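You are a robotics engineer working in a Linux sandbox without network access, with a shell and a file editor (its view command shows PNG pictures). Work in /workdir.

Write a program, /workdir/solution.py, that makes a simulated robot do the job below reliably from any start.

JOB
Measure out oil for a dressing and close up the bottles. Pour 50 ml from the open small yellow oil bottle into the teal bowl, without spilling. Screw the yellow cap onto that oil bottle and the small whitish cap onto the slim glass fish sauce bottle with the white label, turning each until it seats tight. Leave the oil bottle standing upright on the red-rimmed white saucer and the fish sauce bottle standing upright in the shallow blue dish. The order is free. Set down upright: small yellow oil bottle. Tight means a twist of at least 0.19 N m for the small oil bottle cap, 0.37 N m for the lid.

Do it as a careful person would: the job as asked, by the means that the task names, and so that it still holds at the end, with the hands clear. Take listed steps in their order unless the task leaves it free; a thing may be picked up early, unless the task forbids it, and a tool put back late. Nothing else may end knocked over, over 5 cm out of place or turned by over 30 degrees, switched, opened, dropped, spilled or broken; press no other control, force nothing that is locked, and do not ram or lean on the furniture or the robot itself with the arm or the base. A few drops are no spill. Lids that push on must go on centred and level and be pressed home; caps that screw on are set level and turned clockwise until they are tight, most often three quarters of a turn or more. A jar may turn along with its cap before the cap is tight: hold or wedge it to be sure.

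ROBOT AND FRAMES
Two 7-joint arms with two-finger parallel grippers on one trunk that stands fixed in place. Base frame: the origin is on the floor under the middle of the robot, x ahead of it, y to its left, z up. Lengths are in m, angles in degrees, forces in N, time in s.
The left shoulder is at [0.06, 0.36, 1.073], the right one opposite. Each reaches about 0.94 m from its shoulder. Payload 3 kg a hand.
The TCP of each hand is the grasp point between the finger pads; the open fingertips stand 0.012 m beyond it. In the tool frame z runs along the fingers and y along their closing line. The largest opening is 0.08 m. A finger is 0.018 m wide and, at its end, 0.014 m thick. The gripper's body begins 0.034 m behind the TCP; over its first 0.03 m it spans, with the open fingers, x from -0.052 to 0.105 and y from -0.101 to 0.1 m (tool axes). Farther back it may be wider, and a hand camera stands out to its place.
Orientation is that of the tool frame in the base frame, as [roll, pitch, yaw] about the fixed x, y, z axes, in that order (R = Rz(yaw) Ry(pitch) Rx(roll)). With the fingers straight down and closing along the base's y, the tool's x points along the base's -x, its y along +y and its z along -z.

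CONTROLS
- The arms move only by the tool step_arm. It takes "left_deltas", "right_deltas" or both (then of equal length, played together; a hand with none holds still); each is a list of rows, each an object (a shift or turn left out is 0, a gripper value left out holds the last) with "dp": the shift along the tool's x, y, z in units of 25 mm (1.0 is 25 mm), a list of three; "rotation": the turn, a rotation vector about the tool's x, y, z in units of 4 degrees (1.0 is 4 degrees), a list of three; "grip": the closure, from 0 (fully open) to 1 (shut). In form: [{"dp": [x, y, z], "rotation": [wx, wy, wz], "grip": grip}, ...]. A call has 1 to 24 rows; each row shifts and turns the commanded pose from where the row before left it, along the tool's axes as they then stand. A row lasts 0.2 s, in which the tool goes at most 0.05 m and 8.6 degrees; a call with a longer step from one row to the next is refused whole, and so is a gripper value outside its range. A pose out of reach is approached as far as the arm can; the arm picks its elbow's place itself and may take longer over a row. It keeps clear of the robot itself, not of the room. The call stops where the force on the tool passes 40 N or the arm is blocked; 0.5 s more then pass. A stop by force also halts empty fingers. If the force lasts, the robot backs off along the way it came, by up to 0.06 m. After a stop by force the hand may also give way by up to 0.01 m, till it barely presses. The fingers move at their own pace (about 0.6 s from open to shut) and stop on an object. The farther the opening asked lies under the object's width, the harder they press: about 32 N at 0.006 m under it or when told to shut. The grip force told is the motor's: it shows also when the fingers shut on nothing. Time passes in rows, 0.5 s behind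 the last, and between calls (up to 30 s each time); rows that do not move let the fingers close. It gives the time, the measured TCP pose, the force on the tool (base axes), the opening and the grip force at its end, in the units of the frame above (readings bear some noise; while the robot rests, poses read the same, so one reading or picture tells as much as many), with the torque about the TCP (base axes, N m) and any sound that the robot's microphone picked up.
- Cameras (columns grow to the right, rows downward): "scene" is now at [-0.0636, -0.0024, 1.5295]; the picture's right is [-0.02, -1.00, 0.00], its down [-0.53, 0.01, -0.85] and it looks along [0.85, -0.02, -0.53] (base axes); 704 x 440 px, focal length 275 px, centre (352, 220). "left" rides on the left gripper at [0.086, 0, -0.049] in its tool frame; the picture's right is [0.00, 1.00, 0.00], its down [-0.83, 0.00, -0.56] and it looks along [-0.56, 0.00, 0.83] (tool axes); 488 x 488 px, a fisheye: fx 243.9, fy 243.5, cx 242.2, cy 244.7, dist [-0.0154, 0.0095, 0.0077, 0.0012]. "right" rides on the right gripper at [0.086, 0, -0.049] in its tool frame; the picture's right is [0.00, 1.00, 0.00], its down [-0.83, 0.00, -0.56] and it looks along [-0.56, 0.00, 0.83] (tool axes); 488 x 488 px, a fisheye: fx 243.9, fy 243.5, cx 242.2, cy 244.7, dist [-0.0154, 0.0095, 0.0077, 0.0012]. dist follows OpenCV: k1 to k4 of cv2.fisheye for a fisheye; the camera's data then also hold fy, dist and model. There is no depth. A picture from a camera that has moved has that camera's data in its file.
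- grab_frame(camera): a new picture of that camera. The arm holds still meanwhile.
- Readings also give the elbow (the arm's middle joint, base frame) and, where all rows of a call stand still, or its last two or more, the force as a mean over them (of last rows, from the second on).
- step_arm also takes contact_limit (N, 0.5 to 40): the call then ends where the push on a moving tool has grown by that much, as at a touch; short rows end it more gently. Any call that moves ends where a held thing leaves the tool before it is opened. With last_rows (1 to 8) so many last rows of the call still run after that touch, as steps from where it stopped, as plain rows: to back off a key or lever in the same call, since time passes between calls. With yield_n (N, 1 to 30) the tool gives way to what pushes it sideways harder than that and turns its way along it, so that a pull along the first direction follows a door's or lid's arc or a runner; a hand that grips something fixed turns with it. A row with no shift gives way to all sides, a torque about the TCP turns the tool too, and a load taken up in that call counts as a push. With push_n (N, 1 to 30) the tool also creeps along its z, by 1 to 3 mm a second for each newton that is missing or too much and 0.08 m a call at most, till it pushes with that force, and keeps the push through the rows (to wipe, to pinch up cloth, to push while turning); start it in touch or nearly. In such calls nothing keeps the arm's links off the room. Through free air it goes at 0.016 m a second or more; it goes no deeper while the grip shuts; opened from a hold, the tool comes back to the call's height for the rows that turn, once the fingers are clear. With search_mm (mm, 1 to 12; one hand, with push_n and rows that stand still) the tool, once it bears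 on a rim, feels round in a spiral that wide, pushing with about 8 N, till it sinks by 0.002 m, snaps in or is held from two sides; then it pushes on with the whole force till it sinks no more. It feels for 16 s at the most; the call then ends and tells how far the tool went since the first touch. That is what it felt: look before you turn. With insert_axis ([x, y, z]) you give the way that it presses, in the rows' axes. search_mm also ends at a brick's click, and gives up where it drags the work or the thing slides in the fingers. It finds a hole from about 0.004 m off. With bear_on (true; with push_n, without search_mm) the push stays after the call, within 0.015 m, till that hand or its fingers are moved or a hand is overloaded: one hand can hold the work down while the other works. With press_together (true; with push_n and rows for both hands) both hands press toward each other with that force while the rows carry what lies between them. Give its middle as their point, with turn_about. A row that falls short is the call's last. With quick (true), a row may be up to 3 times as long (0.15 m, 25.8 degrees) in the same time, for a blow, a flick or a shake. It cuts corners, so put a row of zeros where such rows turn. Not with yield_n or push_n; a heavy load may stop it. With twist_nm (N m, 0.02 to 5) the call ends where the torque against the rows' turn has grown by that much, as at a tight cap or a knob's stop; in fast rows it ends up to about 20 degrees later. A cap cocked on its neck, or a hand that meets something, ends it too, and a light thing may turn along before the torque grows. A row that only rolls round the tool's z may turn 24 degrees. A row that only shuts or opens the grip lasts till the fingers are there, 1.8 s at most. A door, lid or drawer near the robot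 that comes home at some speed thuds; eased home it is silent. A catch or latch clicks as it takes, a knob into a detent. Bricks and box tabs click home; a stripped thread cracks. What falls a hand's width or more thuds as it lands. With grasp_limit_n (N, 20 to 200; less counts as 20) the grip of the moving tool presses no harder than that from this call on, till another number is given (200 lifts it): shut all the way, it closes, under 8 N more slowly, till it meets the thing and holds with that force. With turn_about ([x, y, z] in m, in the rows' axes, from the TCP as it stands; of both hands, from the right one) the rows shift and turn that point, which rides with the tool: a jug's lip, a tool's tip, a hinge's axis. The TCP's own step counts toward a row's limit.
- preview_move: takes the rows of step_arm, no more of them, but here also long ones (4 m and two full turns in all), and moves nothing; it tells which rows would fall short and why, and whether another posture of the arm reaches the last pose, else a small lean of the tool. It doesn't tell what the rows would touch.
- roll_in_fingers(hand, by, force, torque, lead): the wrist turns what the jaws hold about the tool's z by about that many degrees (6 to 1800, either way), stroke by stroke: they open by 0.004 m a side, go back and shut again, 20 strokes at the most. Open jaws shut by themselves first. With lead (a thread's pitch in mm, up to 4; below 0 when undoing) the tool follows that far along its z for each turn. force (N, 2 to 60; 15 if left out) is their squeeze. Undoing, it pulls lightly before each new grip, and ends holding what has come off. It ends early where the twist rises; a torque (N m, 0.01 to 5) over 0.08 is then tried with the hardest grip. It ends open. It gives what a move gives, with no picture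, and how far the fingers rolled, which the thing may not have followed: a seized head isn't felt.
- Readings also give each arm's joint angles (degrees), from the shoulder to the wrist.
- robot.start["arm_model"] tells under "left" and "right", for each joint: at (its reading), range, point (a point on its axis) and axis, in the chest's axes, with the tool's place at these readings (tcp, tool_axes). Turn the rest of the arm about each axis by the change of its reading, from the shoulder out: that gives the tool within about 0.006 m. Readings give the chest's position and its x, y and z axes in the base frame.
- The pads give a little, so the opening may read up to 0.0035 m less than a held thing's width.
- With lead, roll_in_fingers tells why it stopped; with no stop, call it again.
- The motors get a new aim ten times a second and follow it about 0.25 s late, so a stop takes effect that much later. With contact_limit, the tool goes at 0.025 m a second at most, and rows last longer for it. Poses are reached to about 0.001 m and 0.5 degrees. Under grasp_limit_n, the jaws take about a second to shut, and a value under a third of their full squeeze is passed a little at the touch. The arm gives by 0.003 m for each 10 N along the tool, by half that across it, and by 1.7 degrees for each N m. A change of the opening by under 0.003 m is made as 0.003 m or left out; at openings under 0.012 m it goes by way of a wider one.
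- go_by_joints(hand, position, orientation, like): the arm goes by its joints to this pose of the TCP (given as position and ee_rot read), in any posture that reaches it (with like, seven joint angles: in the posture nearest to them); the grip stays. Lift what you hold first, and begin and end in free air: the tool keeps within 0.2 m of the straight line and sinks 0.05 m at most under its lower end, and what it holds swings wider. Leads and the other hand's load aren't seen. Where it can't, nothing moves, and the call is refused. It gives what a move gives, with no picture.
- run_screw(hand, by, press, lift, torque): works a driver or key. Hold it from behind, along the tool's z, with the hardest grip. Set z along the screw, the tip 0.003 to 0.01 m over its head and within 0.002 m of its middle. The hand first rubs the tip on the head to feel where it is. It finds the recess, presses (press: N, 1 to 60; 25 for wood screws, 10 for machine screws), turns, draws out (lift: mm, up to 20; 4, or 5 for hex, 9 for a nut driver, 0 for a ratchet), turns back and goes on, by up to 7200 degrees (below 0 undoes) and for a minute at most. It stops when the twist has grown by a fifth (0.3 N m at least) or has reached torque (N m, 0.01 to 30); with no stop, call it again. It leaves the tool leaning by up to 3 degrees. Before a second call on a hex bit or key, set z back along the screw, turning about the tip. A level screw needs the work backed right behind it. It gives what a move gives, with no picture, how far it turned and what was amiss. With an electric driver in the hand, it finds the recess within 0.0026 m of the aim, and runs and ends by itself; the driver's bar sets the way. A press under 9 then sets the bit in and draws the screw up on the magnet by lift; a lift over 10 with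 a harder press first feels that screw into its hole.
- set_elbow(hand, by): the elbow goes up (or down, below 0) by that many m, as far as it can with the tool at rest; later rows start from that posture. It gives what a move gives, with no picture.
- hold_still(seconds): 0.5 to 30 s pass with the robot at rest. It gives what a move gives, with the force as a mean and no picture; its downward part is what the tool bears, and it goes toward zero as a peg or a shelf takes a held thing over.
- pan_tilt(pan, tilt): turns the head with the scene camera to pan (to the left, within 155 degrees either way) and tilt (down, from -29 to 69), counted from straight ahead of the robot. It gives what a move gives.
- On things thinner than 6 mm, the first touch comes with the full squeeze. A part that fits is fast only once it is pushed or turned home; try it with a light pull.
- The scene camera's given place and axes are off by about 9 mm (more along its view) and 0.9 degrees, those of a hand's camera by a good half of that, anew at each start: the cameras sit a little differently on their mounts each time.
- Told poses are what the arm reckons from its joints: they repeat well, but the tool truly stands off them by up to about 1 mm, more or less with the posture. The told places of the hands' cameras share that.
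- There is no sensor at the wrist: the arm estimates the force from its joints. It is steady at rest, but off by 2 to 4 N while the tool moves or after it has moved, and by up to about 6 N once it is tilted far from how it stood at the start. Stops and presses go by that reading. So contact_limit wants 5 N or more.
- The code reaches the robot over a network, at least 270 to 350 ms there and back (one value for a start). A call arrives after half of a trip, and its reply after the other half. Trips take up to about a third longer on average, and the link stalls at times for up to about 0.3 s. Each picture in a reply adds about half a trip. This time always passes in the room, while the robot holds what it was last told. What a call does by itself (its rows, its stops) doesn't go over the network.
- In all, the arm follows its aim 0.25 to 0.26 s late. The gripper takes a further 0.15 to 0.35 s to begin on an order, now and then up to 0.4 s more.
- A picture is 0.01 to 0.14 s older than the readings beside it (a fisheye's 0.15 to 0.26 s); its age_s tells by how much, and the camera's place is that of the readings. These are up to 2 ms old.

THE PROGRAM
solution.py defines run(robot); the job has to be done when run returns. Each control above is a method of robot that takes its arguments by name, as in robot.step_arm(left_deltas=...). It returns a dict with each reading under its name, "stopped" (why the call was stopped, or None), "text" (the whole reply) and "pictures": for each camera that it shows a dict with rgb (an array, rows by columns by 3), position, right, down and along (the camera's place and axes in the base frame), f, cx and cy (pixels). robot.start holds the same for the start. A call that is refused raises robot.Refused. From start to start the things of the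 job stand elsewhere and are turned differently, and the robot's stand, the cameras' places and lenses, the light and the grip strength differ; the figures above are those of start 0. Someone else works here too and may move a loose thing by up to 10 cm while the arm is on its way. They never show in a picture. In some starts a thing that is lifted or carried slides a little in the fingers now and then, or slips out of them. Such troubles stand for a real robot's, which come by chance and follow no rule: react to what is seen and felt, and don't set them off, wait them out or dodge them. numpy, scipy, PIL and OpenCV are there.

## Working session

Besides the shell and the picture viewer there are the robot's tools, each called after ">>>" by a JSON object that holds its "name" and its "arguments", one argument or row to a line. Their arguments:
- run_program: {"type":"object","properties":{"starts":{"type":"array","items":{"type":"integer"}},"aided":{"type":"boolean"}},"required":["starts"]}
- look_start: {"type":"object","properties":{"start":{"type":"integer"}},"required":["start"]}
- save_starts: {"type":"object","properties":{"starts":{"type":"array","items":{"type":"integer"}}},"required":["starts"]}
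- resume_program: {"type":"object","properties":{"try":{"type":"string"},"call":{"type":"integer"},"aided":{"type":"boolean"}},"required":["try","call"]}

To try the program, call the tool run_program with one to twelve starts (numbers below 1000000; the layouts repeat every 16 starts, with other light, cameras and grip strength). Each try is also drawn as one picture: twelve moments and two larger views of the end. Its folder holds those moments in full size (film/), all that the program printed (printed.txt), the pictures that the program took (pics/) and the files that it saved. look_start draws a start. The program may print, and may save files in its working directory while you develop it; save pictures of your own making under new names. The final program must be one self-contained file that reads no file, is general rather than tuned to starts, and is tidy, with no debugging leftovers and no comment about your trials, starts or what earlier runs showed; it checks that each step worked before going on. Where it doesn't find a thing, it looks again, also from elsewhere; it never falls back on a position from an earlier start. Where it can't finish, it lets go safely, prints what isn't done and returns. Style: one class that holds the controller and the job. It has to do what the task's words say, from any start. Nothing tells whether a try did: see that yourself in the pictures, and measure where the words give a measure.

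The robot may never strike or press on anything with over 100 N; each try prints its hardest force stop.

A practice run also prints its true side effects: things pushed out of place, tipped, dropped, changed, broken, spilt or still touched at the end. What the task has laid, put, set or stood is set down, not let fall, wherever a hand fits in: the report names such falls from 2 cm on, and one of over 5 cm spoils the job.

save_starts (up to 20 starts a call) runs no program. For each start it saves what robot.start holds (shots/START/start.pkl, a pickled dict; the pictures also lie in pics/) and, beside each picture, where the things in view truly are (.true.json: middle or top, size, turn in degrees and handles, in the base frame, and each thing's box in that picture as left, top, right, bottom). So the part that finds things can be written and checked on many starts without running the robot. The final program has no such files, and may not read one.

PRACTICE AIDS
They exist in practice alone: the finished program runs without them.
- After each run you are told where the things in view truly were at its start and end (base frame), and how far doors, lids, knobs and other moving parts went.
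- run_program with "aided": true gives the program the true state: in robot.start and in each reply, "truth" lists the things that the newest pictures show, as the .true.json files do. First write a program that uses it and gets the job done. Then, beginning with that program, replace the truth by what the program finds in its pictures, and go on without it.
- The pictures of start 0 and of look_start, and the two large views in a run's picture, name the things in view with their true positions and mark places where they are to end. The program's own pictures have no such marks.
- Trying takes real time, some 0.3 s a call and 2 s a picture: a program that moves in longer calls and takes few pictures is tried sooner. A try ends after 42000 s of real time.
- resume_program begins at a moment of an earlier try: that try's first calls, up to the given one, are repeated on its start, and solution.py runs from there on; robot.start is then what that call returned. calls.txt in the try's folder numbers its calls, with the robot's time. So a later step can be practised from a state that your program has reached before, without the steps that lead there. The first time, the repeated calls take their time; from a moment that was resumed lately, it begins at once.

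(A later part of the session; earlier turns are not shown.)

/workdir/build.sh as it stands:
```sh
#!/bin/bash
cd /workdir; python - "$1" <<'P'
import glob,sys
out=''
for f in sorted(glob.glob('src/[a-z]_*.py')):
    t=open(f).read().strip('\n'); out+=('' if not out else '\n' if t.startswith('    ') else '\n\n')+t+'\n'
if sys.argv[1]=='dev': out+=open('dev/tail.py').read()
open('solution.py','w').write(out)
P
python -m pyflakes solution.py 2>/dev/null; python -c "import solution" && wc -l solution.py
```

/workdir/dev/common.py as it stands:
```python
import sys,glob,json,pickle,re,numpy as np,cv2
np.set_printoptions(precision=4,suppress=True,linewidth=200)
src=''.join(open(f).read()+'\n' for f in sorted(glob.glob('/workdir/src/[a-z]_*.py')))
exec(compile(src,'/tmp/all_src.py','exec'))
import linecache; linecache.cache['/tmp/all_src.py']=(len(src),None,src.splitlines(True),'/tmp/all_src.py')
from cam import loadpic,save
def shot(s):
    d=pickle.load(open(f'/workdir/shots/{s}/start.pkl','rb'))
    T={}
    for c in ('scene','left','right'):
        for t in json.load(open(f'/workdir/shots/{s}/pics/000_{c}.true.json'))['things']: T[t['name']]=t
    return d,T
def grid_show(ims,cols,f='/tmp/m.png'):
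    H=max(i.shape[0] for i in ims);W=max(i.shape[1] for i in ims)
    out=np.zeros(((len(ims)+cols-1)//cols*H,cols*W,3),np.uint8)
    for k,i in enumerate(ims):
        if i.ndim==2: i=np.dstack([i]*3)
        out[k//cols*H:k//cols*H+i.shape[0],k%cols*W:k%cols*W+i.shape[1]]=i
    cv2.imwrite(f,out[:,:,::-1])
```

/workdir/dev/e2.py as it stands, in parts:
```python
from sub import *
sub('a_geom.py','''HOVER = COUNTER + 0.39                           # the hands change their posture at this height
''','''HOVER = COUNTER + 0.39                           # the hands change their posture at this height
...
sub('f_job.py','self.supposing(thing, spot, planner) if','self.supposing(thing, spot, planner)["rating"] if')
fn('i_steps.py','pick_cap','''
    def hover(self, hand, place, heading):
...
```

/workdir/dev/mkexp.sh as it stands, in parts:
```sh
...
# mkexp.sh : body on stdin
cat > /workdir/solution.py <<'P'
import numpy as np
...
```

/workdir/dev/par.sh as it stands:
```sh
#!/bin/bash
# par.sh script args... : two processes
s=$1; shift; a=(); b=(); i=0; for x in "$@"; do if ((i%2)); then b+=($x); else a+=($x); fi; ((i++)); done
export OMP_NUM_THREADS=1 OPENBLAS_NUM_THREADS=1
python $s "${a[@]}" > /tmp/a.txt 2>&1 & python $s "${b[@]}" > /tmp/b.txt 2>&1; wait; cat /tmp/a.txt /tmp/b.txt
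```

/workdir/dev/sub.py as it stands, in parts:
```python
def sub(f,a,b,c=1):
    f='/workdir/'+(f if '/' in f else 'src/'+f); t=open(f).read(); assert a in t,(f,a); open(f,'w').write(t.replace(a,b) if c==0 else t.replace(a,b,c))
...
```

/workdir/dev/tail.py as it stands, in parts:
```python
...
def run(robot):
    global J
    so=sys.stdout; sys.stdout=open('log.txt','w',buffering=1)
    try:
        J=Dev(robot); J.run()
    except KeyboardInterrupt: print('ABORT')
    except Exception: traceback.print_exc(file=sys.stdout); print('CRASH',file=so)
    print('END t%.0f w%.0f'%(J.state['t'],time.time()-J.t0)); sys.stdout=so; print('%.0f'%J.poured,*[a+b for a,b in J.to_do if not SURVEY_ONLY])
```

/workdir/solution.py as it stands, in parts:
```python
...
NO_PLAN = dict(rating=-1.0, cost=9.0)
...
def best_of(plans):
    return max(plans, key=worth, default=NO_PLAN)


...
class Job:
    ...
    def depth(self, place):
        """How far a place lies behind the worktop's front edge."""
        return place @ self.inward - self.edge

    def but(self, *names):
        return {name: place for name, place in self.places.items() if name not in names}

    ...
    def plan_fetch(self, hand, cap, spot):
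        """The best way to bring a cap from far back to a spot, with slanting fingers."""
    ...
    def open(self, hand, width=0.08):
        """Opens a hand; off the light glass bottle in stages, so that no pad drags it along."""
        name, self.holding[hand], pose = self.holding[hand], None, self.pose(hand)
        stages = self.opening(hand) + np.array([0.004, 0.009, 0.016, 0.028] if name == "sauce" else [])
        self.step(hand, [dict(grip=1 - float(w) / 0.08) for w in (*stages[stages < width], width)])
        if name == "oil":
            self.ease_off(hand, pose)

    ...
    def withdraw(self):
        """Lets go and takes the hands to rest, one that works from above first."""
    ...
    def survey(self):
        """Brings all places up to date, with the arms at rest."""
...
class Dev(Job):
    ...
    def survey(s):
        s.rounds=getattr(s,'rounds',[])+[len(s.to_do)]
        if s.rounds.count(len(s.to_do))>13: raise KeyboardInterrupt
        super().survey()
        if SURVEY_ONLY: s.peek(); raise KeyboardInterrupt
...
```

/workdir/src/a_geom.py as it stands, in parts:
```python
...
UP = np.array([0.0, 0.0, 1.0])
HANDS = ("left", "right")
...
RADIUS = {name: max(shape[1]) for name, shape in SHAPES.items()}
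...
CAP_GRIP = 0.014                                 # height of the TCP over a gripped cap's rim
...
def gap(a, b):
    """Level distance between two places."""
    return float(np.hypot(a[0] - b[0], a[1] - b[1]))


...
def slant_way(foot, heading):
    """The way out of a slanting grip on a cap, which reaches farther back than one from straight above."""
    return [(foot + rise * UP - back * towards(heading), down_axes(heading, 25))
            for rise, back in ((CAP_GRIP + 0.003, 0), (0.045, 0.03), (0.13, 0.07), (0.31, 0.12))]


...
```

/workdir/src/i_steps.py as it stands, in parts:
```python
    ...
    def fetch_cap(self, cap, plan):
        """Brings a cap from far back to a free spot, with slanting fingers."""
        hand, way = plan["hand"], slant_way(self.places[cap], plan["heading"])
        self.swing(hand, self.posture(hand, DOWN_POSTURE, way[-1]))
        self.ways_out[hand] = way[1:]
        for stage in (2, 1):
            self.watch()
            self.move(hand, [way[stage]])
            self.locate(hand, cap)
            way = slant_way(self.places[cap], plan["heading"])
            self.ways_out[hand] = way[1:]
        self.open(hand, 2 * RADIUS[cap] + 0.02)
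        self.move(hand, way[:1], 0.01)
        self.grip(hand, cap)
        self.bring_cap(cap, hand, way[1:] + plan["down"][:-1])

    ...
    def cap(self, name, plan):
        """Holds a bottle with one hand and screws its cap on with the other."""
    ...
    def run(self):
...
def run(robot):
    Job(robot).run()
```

>>> {"name": "run_program", "arguments": {
  "starts": [5,0],
  "aided": true
}}

```text
start 5: the program ran to its end; ended at 50 s after 29 calls; force stops 0; side effects: none; picture: runs/049_start5/film.png
truly, at the start (base frame, m): fish sauce bottle middle [0.621, -0.296, 1.004], turned 97.0 degrees; shallow dish middle [0.797, -0.278, 0.935], turned -83.0 degrees; small oil bottle middle [0.666, 0.057, 1.043], turned -161.0 degrees; cheese bowl middle [0.836, 0.071, 0.948], turned 0.0 degrees; saucer middle [0.832, 0.481, 0.927], turned -64.0 degrees
truly, at the end (base frame, m): fish sauce bottle middle [0.621, -0.296, 1.004], turned 97.0 degrees; shallow dish middle [0.797, -0.278, 0.935], turned -83.0 degrees; small oil bottle middle [0.666, 0.057, 1.043], turned -161.0 degrees; cheese bowl middle [0.836, 0.071, 0.948], turned 0.0 degrees; saucer middle [0.832, 0.481, 0.927], turned -64.0 degrees
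truly, parts that move: blender medium button slides from 0 (shut) to 4 (open) mm: -0 at the start, -0 to -0 on the way, -0 at the end; blender low button slides from 0 (shut) to 4 (open) mm: -0 at the start, -0 to -0 on the way, -0 at the end
CRASH
0 capoil standoil standsauce

start 0: the program ran to its end; ended at 12 s after 7 calls; force stops 0; side effects: none; picture: runs/049_start0/film.png
truly, at the start (base frame, m): fish sauce bottle middle [0.726, -0.148, 1.004], turned 133.0 degrees; shallow dish middle [0.702, -0.275, 0.935], turned -84.0 degrees; small oil bottle middle [0.784, 0.139, 1.043], turned -130.0 degrees; cheese bowl middle [0.815, -0.03, 0.948], turned -95.0 degrees; saucer middle [0.757, 0.45, 0.927], turned -124.0 degrees; lid middle [0.635, -0.15, 0.929], turned -95.0 degrees
truly, at the end (base frame, m): fish sauce bottle middle [0.726, -0.148, 1.004], turned 133.0 degrees; shallow dish middle [0.702, -0.275, 0.935], turned -84.0 degrees; small oil bottle middle [0.784, 0.139, 1.043], turned -130.0 degrees; cheese bowl middle [0.815, -0.03, 0.948], turned -95.0 degrees; saucer middle [0.757, 0.45, 0.927], turned -124.0 degrees
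CRASH
0 pouroil capoil standoil capsauce standsauce
```

```bash
cd /workdir; ./build.sh; for s in 5 0; do echo == $s; grep -v " pic \|TRACK" runs/049_start$s/log.txt | cut -c1-190 | tail -75; done
```

```text
1810 solution.py
== 5
  SEARCH | bowl 0.81/0.55 [-3.7 -7.8] | oil 0.76/0.28 [ 1.9 -4.1] | dish 0.93/0.47 [-4.6 -4.5]
3 go_by l t5.1 w9 [0.4599, 0.3662, 1.34] F [-0.5, -1.7, -0.2] Tz -0.13 -0.27 g 0.08 0.0 q [-10, -30, 1, 112, 16, 90, -62]   
4 go_by r t8.4 w9 [0.4453, -0.4646, 1.3398] F [-1.3, 1.3, 0.5] Tz -0.12 -0.14 g 0.08 0.0 q [-22, -28, -1, 110, 17, 94, -74]   
  SEARCH | saucer 0.78/0.14 [-3.6 -7.1] | sauce 0.75/0.25 [-0.7 -2.1] | oil cap 0.96/0.04 [0.7183 0.1569] | sauce cap 0.88/0.29 [ 0.6383 -0.1623]
STAGE oil cap 0.305 0.4818711673698188 left [0.9321 0.2309 0.92  ]
8 go_by l t14.9 w11 [0.691, 0.2752, 1.2297] F [0.1, -1.1, 0.3] Tz -0.18 0.0 g 0.08 0.0 q [-2, 10, 3, 87, 24, 79, -80]   
12 step_ l t18.6 w7 [0.7038, 0.2246, 1.0503] F [0.8, 0.6, 1.4] Tz -0.27 -0.18 g 0.08 0.0 q [1, 16, 6, 104, 27, 54, -85]   
  FIT oil cap [-1.1 -0.4] 1.00
  FIT oil cap [-1.1 -0.4] 1.00
17 step_ l t22.2 w5 [0.7147, 0.1917, 0.9648] F [-0.1, -0.7, 0.3] Tz -0.12 -0.14 g 0.08 0.1 q [5, 25, 6, 104, 30, 45, -87]   
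  FIT oil cap [-0.5 -1.6] 0.81
  FIT oil cap [-0.5 -1.9] 0.76
19 step_ l t24.9 w7 [0.7156, 0.1919, 0.9645] F [-0.9, -1.5, 0.4] Tz -0.05 -0.1 g 0.055 0.0 q [5, 25, 6, 104, 30, 45, -87]   
20 step_ l t26.7 w6 [0.722, 0.1605, 0.9374] F [2.4, 0.3, 1.6] Tz -0.24 -0.12 g 0.055 0.0 q [7, 29, 7, 102, 30, 42, -85]   
21 step_ l t28.5 w6 [0.7222, 0.1614, 0.9376] F [2.2, -0.5, 0.1] Tz -0.33 -0.09 g 0.0346 36.1 q [8, 29, 6, 102, 29, 42, -85] {'grasp_limit_n': 36}  
22 step_ l t34.2 w25 [0.8207, 0.2482, 1.2034] F [-0.6, -0.5, -1.1] Tz -0.1 -0.15 g 0.0346 35.9 q [12, 25, -5, 72, 3, 57, -1]   
23 step_ l t37.0 w13 [0.9017, 0.236, 0.965] F [-1.8, -0.6, -0.8] Tz -0.1 -0.12 g 0.0346 35.6 q [12, 52, -6, 62, 6, 40, -3]   
24 step_ l t41.3 w19 [0.9024, 0.2358, 0.9374] F [0.6, 0.2, 1.4] Tz 0.06 -0.15 g 0.0346 36.0 q [12, 55, -6, 62, 6, 38, -3] {'contact_limit': 6} STOP stopped in row 17 (left hand): the force o
25 step_ l t42.5 w5 [0.9024, 0.2357, 0.9374] F [0.5, 0.2, 1.3] Tz 0.05 -0.14 g 0.0456 0.0 q [12, 55, -6, 62, 6, 38, -3]   
26 step_ l t45.7 w10 [0.7386, 0.2608, 1.2306] F [0.0, -0.2, -1.4] Tz -0.04 -0.06 g 0.0456 0.1 q [15, 8, -7, 93, 1, 54, -1]   
27 go_by l t48.3 w8 [0.4594, 0.3664, 1.3398] F [1.0, -0.1, 0.0] Tz -0.24 0.03 g 0.0456 0.0 q [-10, -30, 1, 112, 16, 90, -62]   
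28 step_ l t49.9 w4 [0.4595, 0.3664, 1.3398] F [1.0, -0.3, 0.2] Tz -0.23 0.02 g 0.0795 0.1 q [-10, -30, 0, 112, 16, 90, -62]   
Traceback (most recent call last):
  File "solution.py", line 1892, in run
    J=Dev(robot); stage(J); J.run()
                            ~~~~~^^
  File "solution.py", line 1795, in run
    self.survey()
    ~~~~~~~~~~~^^
  File "solution.py", line 1865, in survey
    super().survey()
    ~~~~~~~~~~~~~~^^
  File "solution.py", line 1413, in survey
    pics = self.get_bearings() + [self.view(hand) for hand in HANDS] if first else self.views()
                                                                                   ~~~~~~~~~~^^
  File "solution.py", line 1267, in views
    return [self.view(camera) for camera in ("scene", *HANDS) if not self.holding.get(camera)]
            ~~~~~~~~~^^^^^^^^
  File "solution.py", line 1252, in view
    raw = self.call("grab_frame", camera=camera)["pictures"][camera]
          ~~~~~~~~~^^^^^^^^^^^^^^^^^^^^^^^^^^^^^
  File "solution.py", line 1838, in call
    with open('views.pkl','ab') as f: pickle.dump(dict({a:b for a,b in vars(s).items() if a not in ('robot','state')},camera=k['camera'],stack=[x.name for x in traceback.extract_stack()[-8:]
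                                      ~~~~~~~~~~~^^^^^^^^^^^^^^^^^^^^^^^^^^^^^^^^^^^^^^^^^^^^^^^^^^^^^^^^^^^^^^^^^^^^^^^^^^^^^^^^^^^^^^^^^^^^^^^^^^^^^^^^^^^^^^^^^^^^^^^^^^^^^^^^^^^^^^^^^^^^^
AttributeError: Can't get local object 'stage.<locals>.fetch_cap'
END t50 w182
== 0
  SEARCH | bowl 0.94/0.48 [-0.5 -7. ] | oil 0.79/0.42 [10.4  1.2] | dish 0.99/0.49 [ 0.8 -6.1]
3 go_by l t5.1 w11 [0.459, 0.378, 1.3401] F [0.9, -0.2, -1.3] Tz -0.23 0.23 g 0.0799 0.1 q [-11, -30, 0, 112, 16, 90, -64]   
4 go_by r t8.5 w10 [0.449, -0.4529, 1.3395] F [-0.8, 1.6, -0.8] Tz 0.08 -0.12 g 0.0799 0.2 q [-22, -29, 0, 110, 17, 93, -71]   
  SEARCH | saucer 0.85/0.16 [-4.7 -4.9] | sauce 0.96/0.32 [ 0.  -5.2] | oil cap 0.95/0.19 [0.698  0.1728] | sauce cap 0.80/0.27 [-2.  -2.2]
Traceback (most recent call last):
  File "solution.py", line 1892, in run
    J=Dev(robot); stage(J); J.run()
                  ~~~~~^^^
  File "solution.py", line 1908, in stage
    print('STAGE',cap,d,best['rating'],best['hand'],best['target'])
                                       ~~~~^^^^^^^^
KeyError: 'hand'
END t8 w42
```

```bash
cd /workdir/dev; PYTHONPATH=. python - <<'E'
from sub import *
sub('a_geom.py','((CAP_GRIP + 0.003, 0), (0.045, 0.03),','((CAP_GRIP + 0.003, 0), (0.025, 0.004), (0.045, 0.03),')
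sub('i_steps.py','for stage in (2, 1):','for stage in (3, 2):')
E
cd ..; ./build.sh dev; python - <<'E'
t=open('/workdir/solution.py').read()
t=t.replace("J=Dev(robot); J.run()","J=Test(robot); J.stage(); J.run()")
t+='''

class Test(Dev):
    def fetch_cap(s,c,p):
        super().fetch_cap(c,p); s.withdraw(); s.survey(); raise KeyboardInterrupt
    def stage(s):
        s.survey()
        side=np.cross(UP,s.inward); cap='sauce cap' if s.places['sauce'][1]<-0.25 else 'oil cap'; name=cap.split()[0]
        best=NO_PLAN
        for d in (0.315,0.305,0.29,0.275):
            for k in np.arange(-0.2,0.21,0.025):
                p=s.places[cap]+(d-s.depth(s.places[cap]))*s.inward+k*side
                if all(gap(p,q)>RADIUS[n]+0.04 for n,q in s.but(cap).items()):
                    best=best_of([best]+[dict(s.plan_fetch(h,cap,p),target=p) for h in HANDS])
            if best['rating']>0.2: break
        print('STAGE',cap,d,best['rating'],best['hand'],best['target'])
        super().fetch_cap(cap,best); s.fallen.add(cap); s.missing.add(cap)
        s.to_do=[('cap',name),('stand','oil'),('stand','sauce')]
        s.tries[('stand','oil')]=s.tries[('stand','sauce')]=99
'''
open('/workdir/solution.py','w').write(t)
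E
python -c "import solution"
```

```text
1895 solution.py
```

>>> {"name": "run_program", "arguments": {
  "starts": [5,14],
  "aided": true
}}

```text
start 5: the program ran to its end; ended at 139 s after 65 calls; force stops 0; side effects: none; picture: runs/050_start5/film.png
truly, at the start (base frame, m): fish sauce bottle middle [0.621, -0.296, 1.004], turned 97.0 degrees; shallow dish middle [0.797, -0.278, 0.935], turned -83.0 degrees; small oil bottle middle [0.666, 0.057, 1.043], turned -161.0 degrees; cheese bowl middle [0.836, 0.071, 0.948], turned 0.0 degrees; saucer middle [0.832, 0.481, 0.927], turned -64.0 degrees
truly, at the end (base frame, m): fish sauce bottle middle [0.621, -0.296, 1.004], turned 97.0 degrees; shallow dish middle [0.797, -0.278, 0.935], turned -83.0 degrees; small oil bottle middle [0.666, 0.057, 1.043], turned -161.0 degrees; cheese bowl middle [0.836, 0.071, 0.948], turned 0.0 degrees; saucer middle [0.832, 0.481, 0.927], turned -64.0 degrees
truly, parts that move: igniter button slides from 0 (shut) to 4 (open) mm: -0 at the start, -0 to -0 on the way, -0 at the end; back left burner knob turns from 0 (shut) to 180 (open) degrees: 0 at the start, 0 to 0 on the way, 0 at the end
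0 capsauce standoil standsauce

start 14: the program ran to its end; ended at 138 s after 65 calls; force stops 0; side effects: none; picture: runs/050_start14/film.png
truly, at the start (base frame, m): fish sauce bottle middle [0.588, -0.081, 1.004], turned -93.0 degrees; shallow dish middle [0.79, -0.104, 0.935], turned 71.0 degrees; small oil bottle middle [0.568, 0.171, 1.043], turned -42.0 degrees; cheese bowl middle [0.771, 0.144, 0.948], turned -83.0 degrees; saucer middle [0.803, 0.613, 0.927], turned 43.0 degrees; lid middle [0.618, -0.011, 0.929], turned -83.0 degrees
truly, at the end (base frame, m): fish sauce bottle middle [0.588, -0.081, 1.004], turned -93.0 degrees; shallow dish middle [0.79, -0.104, 0.935], turned 71.0 degrees; small oil bottle middle [0.568, 0.171, 1.043], turned -42.0 degrees; cheese bowl middle [0.771, 0.144, 0.948], turned -83.0 degrees; saucer middle [0.803, 0.613, 0.927], turned 43.0 degrees
truly, parts that move: blender pulse button slides from 0 (shut) to 4 (open) mm: -0 at the start, -0 to -0 on the way, -0 at the end; blender high button slides from 0 (shut) to 4 (open) mm: -0 at the start, -0 to -0 on the way, -0 at the end; blender medium button slides from 0 (shut) to 4 (open) mm: -0 at the start, -0 to -0 on the way, -0 at the end; blender low button slides from 0 (shut) to 4 (open) mm: -0 at the start, -0 to -0 on the way, -0 at the end; blender off button slides from 0 (shut) to 4 (open) mm: -0 at the start, -0 to -0 on the way, -0 at the end; blender rotor turns from 0 (shut) to 360 (open) degrees: -0 at the start, -0 to -0 on the way, -0 at the end
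0 capoil standoil standsauce
```

```bash
cd /workdir; ./build.sh; for s in 5 14; do echo == $s; grep -v " pic \|TRACK" runs/050_start$s/log.txt | sed 's/Tz.* g / g /' | cut -c1-170 | tail -60; done
```

```text
1810 solution.py
== 5
  SEARCH | bowl 0.81/0.55 [-3.7 -7.8] | oil 0.76/0.28 [ 1.8 -4.1] | dish 0.93/0.47 [-4.6 -4.4]
3 go_by l t5.2 w9 [0.4598, 0.3667, 1.3402] F [-0.1, -1.3, 0.7]  g 0.08 0.0 q [-10, -30, 1, 112, 16, 90, -63]   
4 go_by r t8.5 w9 [0.4453, -0.4654, 1.3397] F [-0.9, 1.7, 0.4]  g 0.08 0.0 q [-22, -28, -2, 109, 17, 94, -74]   
  SEARCH | saucer 0.78/0.15 [-3.8 -7.2] | sauce 0.75/0.29 [-0.9 -2.1] | oil cap 0.96/0.04 [0.7181 0.1619] | sauce cap 0.84/0.28 [ 0.6381 -0.1614]
STAGE sauce cap 0.29 0.42837403079963887 right [ 0.8704 -0.1402  0.92  ]
8 go_by r t17.4 w17 [0.5259, -0.1179, 1.2298] F [0.0, 2.2, 1.6]  g 0.08 0.1 q [31, -16, 2, 118, -22, 65, 62]   
12 step_ r t21.1 w7 [0.5727, -0.136, 1.0499] F [1.2, 1.5, 0.8]  g 0.08 0.0 q [26, -3, 0, 131, -30, 39, 69]   
  FIT sauce cap [-1.5  0.4] 1.00
  FIT sauce cap [-1.6  0.4] 1.00
17 step_ r t24.7 w4 [0.6168, -0.1488, 0.9644] F [0.8, 1.6, 1.4]  g 0.08 0.1 q [24, 10, -2, 128, -36, 28, 73]   
  FIT sauce cap [ 0.6 -0.5] 0.96
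  FIT sauce cap [ 0.9 -0.5] 0.91
19 step_ r t26.6 w4 [0.6168, -0.149, 0.9645] F [1.9, 1.7, 1.3]  g 0.048 0.0 q [24, 10, -2, 127, -36, 28, 73]   
20 step_ r t28.4 w5 [0.6463, -0.1603, 0.9373] F [0.3, 1.7, 1.8]  g 0.048 0.1 q [23, 16, -3, 123, -37, 26, 72]   
21 step_ r t30.3 w5 [0.6462, -0.1601, 0.937] F [0.5, 1.6, 1.7]  g 0.0266 35.5 q [23, 16, -3, 123, -37, 26, 72] {'grasp_limit_n': 200}  
22 step_ r t35.9 w22 [0.7674, -0.1686, 1.179] F [0.2, 1.5, 1.1]  g 0.0266 35.6 q [21, 18, -7, 88, 3, 50, -2]   
23 step_ r t38.9 w12 [0.8672, -0.1406, 0.9456] F [0.6, 2.5, 1.1]  g 0.0266 36.0 q [19, 50, -6, 70, 7, 36, -3]   
24 step_ r t41.3 w9 [0.8671, -0.1406, 0.9371] F [0.6, 2.7, 1.5]  g 0.0266 35.9 q [19, 51, -6, 70, 7, 35, -4] {'contact_limit': 6} STOP stopped in row 7 (right hand): the 
25 step_ r t42.7 w5 [0.8671, -0.1406, 0.9371] F [0.6, 2.4, 1.1]  g 0.0374 0.0 q [19, 51, -6, 70, 7, 35, -4]   
26 step_ r t45.5 w8 [0.7216, -0.18, 1.2292] F [1.3, 0.9, 0.6]  g 0.0374 0.0 q [22, 8, -7, 93, 1, 54, -1]   
27 go_by r t48.2 w8 [0.4454, -0.4652, 1.3397] F [-0.5, 1.3, 1.0]  g 0.0374 0.2 q [-22, -28, -1, 110, 17, 93, -74]   
28 step_ r t50.4 w5 [0.4458, -0.4648, 1.3394] F [-0.9, 0.2, 0.9]  g 0.0795 0.2 q [-22, -28, -1, 110, 17, 94, -74]   
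32 go_by l t54.3 w6 [0.6594, 0.368, 1.3095] F [-0.9, -0.8, 0.7]  g 0.08 0.0 q [-3, 13, 2, 66, 0, 101, -7]   
34 go_by l t57.2 w6 [0.614, 0.1325, 1.3099] F [-0.4, -1.4, -0.5]  g 0.08 0.0 q [20, 13, 2, 66, -1, 101, 13]   
36 go_by l t61.2 w9 [0.4594, 0.3664, 1.3394] F [0.3, 0.5, 0.2]  g 0.08 0.1 q [-10, -30, 0, 112, 16, 90, -62]   
37 go_by r t64.2 w7 [0.5846, -0.326, 1.31] F [0.6, 0.8, -0.2]  g 0.0795 0.0 q [1, -3, 3, 87, 0, 96, 11]   
39 go_by r t66.5 w4 [0.5948, -0.0882, 1.3095] F [0.8, -0.2, 1.0]  g 0.0795 0.0 q [26, 13, 1, 66, 0, 101, 30]   
41 go_by r t70.4 w7 [0.4456, -0.4651, 1.339] F [-0.4, 0.8, 0.4]  g 0.0795 0.0 q [-22, -28, -2, 110, 17, 94, -74]   
  SEARCH | sauce cap 0.89/0.28 [214.6  14.4]
STEP fetch_cap sauce cap  r t70 w267 plan 45s {'rating': 0.5, 'cost': 0.3, 'hand': 'right', 'heading': -25.01, 'name': 'sauce cap'} bowl[-7.6 -9.2] oil[ 1.8 -4.1] dish[-4
42 go_by r t104.4 w65 [0.7517, -0.0947, 1.2297] F [0.2, 1.0, 0.8]  g 0.0795 0.1 q [26, 26, 0, 65, -20, 73, 54]   
    TRUTH MOVED sauce cap [0.646, -0.16, 0.929] [0.867, -0.141, 0.929] 0
46 step_ r t108.2 w5 [0.7979, -0.117, 1.0504] F [0.6, 1.9, 0.7]  g 0.0795 0.0 q [23, 34, -2, 78, -22, 52, 58]   
  FIT sauce cap [-1.2  1.1] 1.00
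  FIT sauce cap [-1.1  1.1] 1.00
51 step_ r t112.0 w4 [0.8384, -0.1278, 0.9652] F [1.0, 1.7, 0.7]  g 0.0795 0.0 q [21, 46, -3, 70, -22, 47, 57]   
  FIT sauce cap [-0.4  0.9] 0.96
  FIT sauce cap [-0.3  0.9] 0.98
53 step_ r t114.2 w4 [0.8382, -0.1277, 0.9647] F [1.3, 1.2, 0.9]  g 0.0477 0.2 q [21, 46, -3, 70, -22, 47, 57]   
54 step_ r t115.9 w3 [0.867, -0.14, 0.9381] F [2.1, 1.4, 1.2]  g 0.0477 0.0 q [19, 55, -2, 60, -20, 48, 54]   
55 step_ r t118.2 w6 [0.867, -0.1403, 0.9373] F [1.7, 1.4, 0.9]  g 0.0269 35.7 q [19, 55, -2, 60, -20, 48, 54] {'grasp_limit_n': 200}  
56 step_ r t123.9 w17 [0.5496, -0.1706, 1.1786] F [-0.4, 2.0, 0.5]  g 0.0269 36.0 q [25, -20, -4, 132, -2, 43, 2]   
57 step_ r t126.9 w9 [0.6452, -0.135, 0.9451] F [-0.2, 2.0, 1.0]  g 0.0269 36.3 q [24, 16, -2, 128, 3, 12, -2]   
58 step_ r t129.1 w7 [0.6452, -0.1349, 0.9374] F [0.3, 1.5, 0.8]  g 0.0269 36.2 q [24, 17, -2, 128, 3, 11, -2] {'contact_limit': 6} STOP stopped in row 7 (right hand): th
59 step_ r t130.3 w3 [0.6453, -0.1349, 0.9374] F [0.2, 1.8, 0.7]  g 0.0378 0.1 q [24, 17, -2, 128, 3, 11, -2]   
60 step_ r t133.1 w6 [0.644, -0.1352, 1.2302] F [-0.1, 1.9, 0.3]  g 0.0378 0.0 q [23, -3, -2, 107, 0, 51, 0]   
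61 go_by r t135.8 w7 [0.4455, -0.4652, 1.3399] F [-0.8, 0.9, 1.2]  g 0.0378 0.1 q [-22, -28, -2, 110, 17, 94, -74]   
62 step_ r t137.7 w4 [0.4458, -0.4651, 1.3398] F [-0.8, 0.6, 1.1]  g 0.0797 0.0 q [-22, -28, -2, 110, 17, 94, -74]   
ABORT
END t138 w424
== 14
  SEARCH | bowl 0.95/0.45 [ 2.1 -4.3] | oil 0.76/0.22 [ 2.2 -1.9] | dish 0.93/0.43 [ 8. -5.]
3 go_by l t5.1 w9 [0.4453, 0.4659, 1.34] F [-0.7, 1.3, 0.1]  g 0.0799 0.1 q [-24, -27, 0, 108, 18, 96, -78]   
4 go_by r t8.4 w8 [0.4599, -0.3647, 1.3396] F [-0.3, 0.4, 1.8]  g 0.0799 0.0 q [-9, -29, 0, 111, 17, 92, -67]   
  SEARCH | saucer 0.68/0.18 [-7.3 -3.9] | sauce 0.65/0.23 [ 1.3 -1.8] | oil cap 0.97/0.02 [0.6153 0.3202] | sauce cap 0.95/0.27 [ 2.3 -4.6]
STAGE oil cap 0.305 0.3200575429222184 left [0.8002 0.4448 0.92  ]
8 go_by l t14.3 w8 [0.5446, 0.4171, 1.2304] F [0.6, 2.3, -0.8]  g 0.0799 0.1 q [-14, -20, -1, 120, 24, 71, -75]   
12 step_ l t18.2 w7 [0.5735, 0.3776, 1.0488] F [-1.2, 0.7, -0.6]  g 0.0799 0.0 q [-9, -9, 2, 136, 32, 45, -82]   
  FIT oil cap [-0.3 -1.1] 1.00
  FIT oil cap [-0.3 -1.1] 1.00
17 step_ l t22.2 w5 [0.6006, 0.3451, 0.9655] F [-0.4, 1.0, -0.2]  g 0.0799 0.0 q [-6, 3, 5, 135, 39, 33, -87]   
  FIT oil cap [-0.1 -1.6] 0.96
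  FIT oil cap [ 0.1 -1.9] 0.81
19 step_ l t24.2 w4 [0.6004, 0.3453, 0.9655] F [0.2, 0.8, -0.1]  g 0.0551 0.2 q [-6, 3, 5, 135, 39, 33, -87]   
20 step_ l t26.0 w5 [0.6173, 0.3198, 0.9372] F [0.0, 1.5, -0.2]  g 0.0551 0.1 q [-4, 9, 6, 133, 42, 29, -87]   
21 step_ l t27.9 w6 [0.6173, 0.3199, 0.9375] F [-1.1, 1.2, -0.9]  g 0.0343 32.7 q [-4, 9, 6, 133, 41, 28, -87] {'grasp_limit_n': 36}  
22 step_ l t33.6 w22 [0.6885, 0.4324, 1.2047] F [0.3, 2.5, -1.5]  g 0.0343 33.3 q [-17, -1, 10, 109, 0, 48, 0]   
23 step_ l t36.8 w15 [0.7961, 0.4443, 0.9444] F [0.9, 2.5, 0.2]  g 0.0343 33.1 q [-15, 32, 9, 101, -10, 22, 7]   
24 step_ l t39.4 w9 [0.7961, 0.4446, 0.9373] F [0.7, 1.7, -1.3]  g 0.0343 33.2 q [-15, 33, 9, 101, -10, 22, 7] {'contact_limit': 6} STOP stopped in row 7 (left hand): the
25 step_ l t40.8 w4 [0.7961, 0.4446, 0.9373] F [0.6, 1.7, -1.4]  g 0.0454 0.0 q [-15, 33, 9, 101, -10, 22, 7]   
26 step_ l t43.6 w8 [0.7413, 0.439, 1.229] F [2.8, 2.2, -1.2]  g 0.0454 0.0 q [-17, 8, 12, 93, -2, 54, 1]   
27 go_by l t46.5 w7 [0.4458, 0.4663, 1.3398] F [-0.5, -0.3, -0.3]  g 0.0454 0.0 q [-24, -27, -1, 109, 17, 95, -78]   
28 step_ l t48.3 w6 [0.446, 0.4662, 1.3398] F [-0.5, -0.3, -0.3]  g 0.0799 0.0 q [-24, -27, -1, 109, 17, 95, -78]   
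32 go_by l t52.7 w9 [0.5168, 0.4938, 1.3099] F [-0.4, 2.5, 0.5]  g 0.0799 0.2 q [-17, -12, 0, 97, 0, 95, -9]   
34 go_by l t55.8 w7 [0.5484, 0.2461, 1.3096] F [0.5, 3.0, -0.1]  g 0.0799 0.1 q [12, -8, 1, 92, 0, 95, 20]   
36 go_by l t60.5 w11 [0.4457, 0.4657, 1.3394] F [-0.8, 2.2, -0.4]  g 0.0799 0.0 q [-24, -27, -1, 108, 18, 95, -78]   
37 go_by r t63.3 w7 [0.6058, -0.2004, 1.31] F [-0.4, -1.3, 0.3]  g 0.0799 0.1 q [12, 6, 4, 76, 0, 98, 9]   
39 go_by r t66.3 w6 [0.5304, 0.0113, 1.3096] F [-0.1, 0.7, 0.6]  g 0.0799 0.1 q [36, 13, 3, 66, 0, 101, 23]   
41 go_by r t70.8 w10 [0.4599, -0.3643, 1.3399] F [0.2, -1.6, 1.1]  g 0.0799 0.1 q [-9, -29, 0, 111, 17, 92, -67]   
  SEARCH | oil cap 0.78/0.02 [178.4 118.3]
STEP fetch_cap oil cap  l t71 w265 plan 40s {'rating': 0.41, 'cost': 0.3, 'hand': 'left', 'heading': 6.22, 'name': 'oil cap'} bowl[6.  1.1] oil[ 2.2 -1.9] dish[ 8. -5.] s
42 go_by l t103.8 w62 [0.6774, 0.4275, 1.2299] F [-0.1, 2.5, -1.4]  g 0.0799 0.0 q [-9, -4, 2, 108, 0, 51, 0]   
    TRUTH MOVED oil cap [0.618, 0.322, 0.927] [0.795, 0.445, 0.927] 0
46 step_ l t107.7 w5 [0.7261, 0.4321, 1.0499] F [0.0, 3.0, -0.6]  g 0.0799 0.0 q [-8, 12, 2, 115, -1, 28, 1]   
  FIT oil cap [-0.4 -1.4] 1.00
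  FIT oil cap [-0.4 -1.4] 1.00
51 step_ l t111.4 w4 [0.7653, 0.4402, 0.9658] F [0.3, 2.8, 0.0]  g 0.0799 0.1 q [-8, 25, 2, 109, -1, 21, 1]   
  FIT oil cap [-0.3 -1.5] 1.00
  FIT oil cap [-0.1 -1.4] 1.00
53 step_ l t113.4 w3 [0.7652, 0.4401, 0.9649] F [1.4, 1.2, -1.2]  g 0.0551 0.1 q [-8, 25, 2, 109, -1, 21, 0]   
54 step_ l t115.3 w4 [0.7946, 0.4445, 0.9368] F [1.2, 1.3, -1.3]  g 0.0551 0.1 q [-7, 32, 1, 102, -2, 21, 1]   
55 step_ l t117.1 w5 [0.7946, 0.4437, 0.9365] F [1.1, 1.1, -1.4]  g 0.0343 33.0 q [-7, 32, 1, 102, -2, 21, 1] {'grasp_limit_n': 36}  
56 step_ l t122.8 w19 [0.6111, 0.423, 1.0757] F [-1.3, 0.7, -2.0]  g 0.0343 33.3 q [-8, -9, 2, 137, 1, 27, -1]   
57 step_ l t125.0 w8 [0.6855, 0.431, 0.9448] F [0.0, 0.6, -0.3]  g 0.0343 32.7 q [-8, 16, 1, 127, -1, 12, 2]   
58 step_ l t127.4 w8 [0.6857, 0.4312, 0.9369] F [0.3, 1.6, 0.3]  g 0.0343 33.0 q [-8, 17, 1, 127, -1, 11, 2] {'contact_limit': 6} STOP stopped in row 7 (left hand): the f
59 step_ l t128.8 w3 [0.6857, 0.4313, 0.9368] F [0.4, 1.7, 0.1]  g 0.0454 0.0 q [-8, 17, 1, 127, -1, 11, 2]   
60 step_ l t131.6 w6 [0.6852, 0.4315, 1.2297] F [0.3, 2.7, -0.4]  g 0.0454 0.0 q [-8, -2, 1, 106, 0, 51, 0]   
61 go_by l t134.6 w7 [0.4454, 0.4654, 1.3398] F [-0.2, 1.4, -2.0]  g 0.0454 0.1 q [-24, -27, -1, 109, 18, 95, -78]   
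62 step_ l t136.0 w3 [0.4456, 0.4654, 1.3397] F [0.1, 2.5, -1.7]  g 0.0799 0.1 q [-24, -27, -1, 109, 18, 95, -79]   
ABORT
END t136 w420
```

```bash
cd /workdir/dev; timeout 500 ./par.sh t15.py 10 13 11 8 9 12 | cut -c1-200; cd ..; ./build.sh; grep -c "class Dev\|class Test" solution.py; awk 'length>130' solution.py; rm -rf /tmp/src_v9; cp -r src /tmp/src_v9; md5sum solution.py
```

```text
10 |pour l .76|MV s l .79|MV o l .79|cap o l .79|MV s l .68|put o l .68|MV sc l .89|MV s l .89|cap s l .89|put s l 1.60 51s
11 |pour l .61|MV o l .61|cap o l .75|MV s l .56|MV sc l .56|MV s l .69|cap s l .69|MV s l .58|MV o l .65|put s l .65|put o l .19 66s
9 |pour l .98|MV s l 1.10|cap s r 1.10|put s r 1.04|MV o l 1.10|cap o l 1.10|put o l .77 16s
13 |pour l .90|MV oc l .98|MV o l .98|cap o l 1.06|put o l .77|MV s r .64|MV sc r .64|cap s r .90|put s r 1.46 98s
8 |pour l 1.43|MV o l .59|cap o l .59|put o l .77|MV s l 1.10|cap s r 1.10|put s r 1.08 20s
12 |pour l .97|MV o l .92|cap o l .92|put o l .72|MV s r 1.07|cap s r 1.07|put s r 1.58 7s
1810 solution.py
0
2ee976fe91f9bbc7f910911620f4e0d4  solution.py
```

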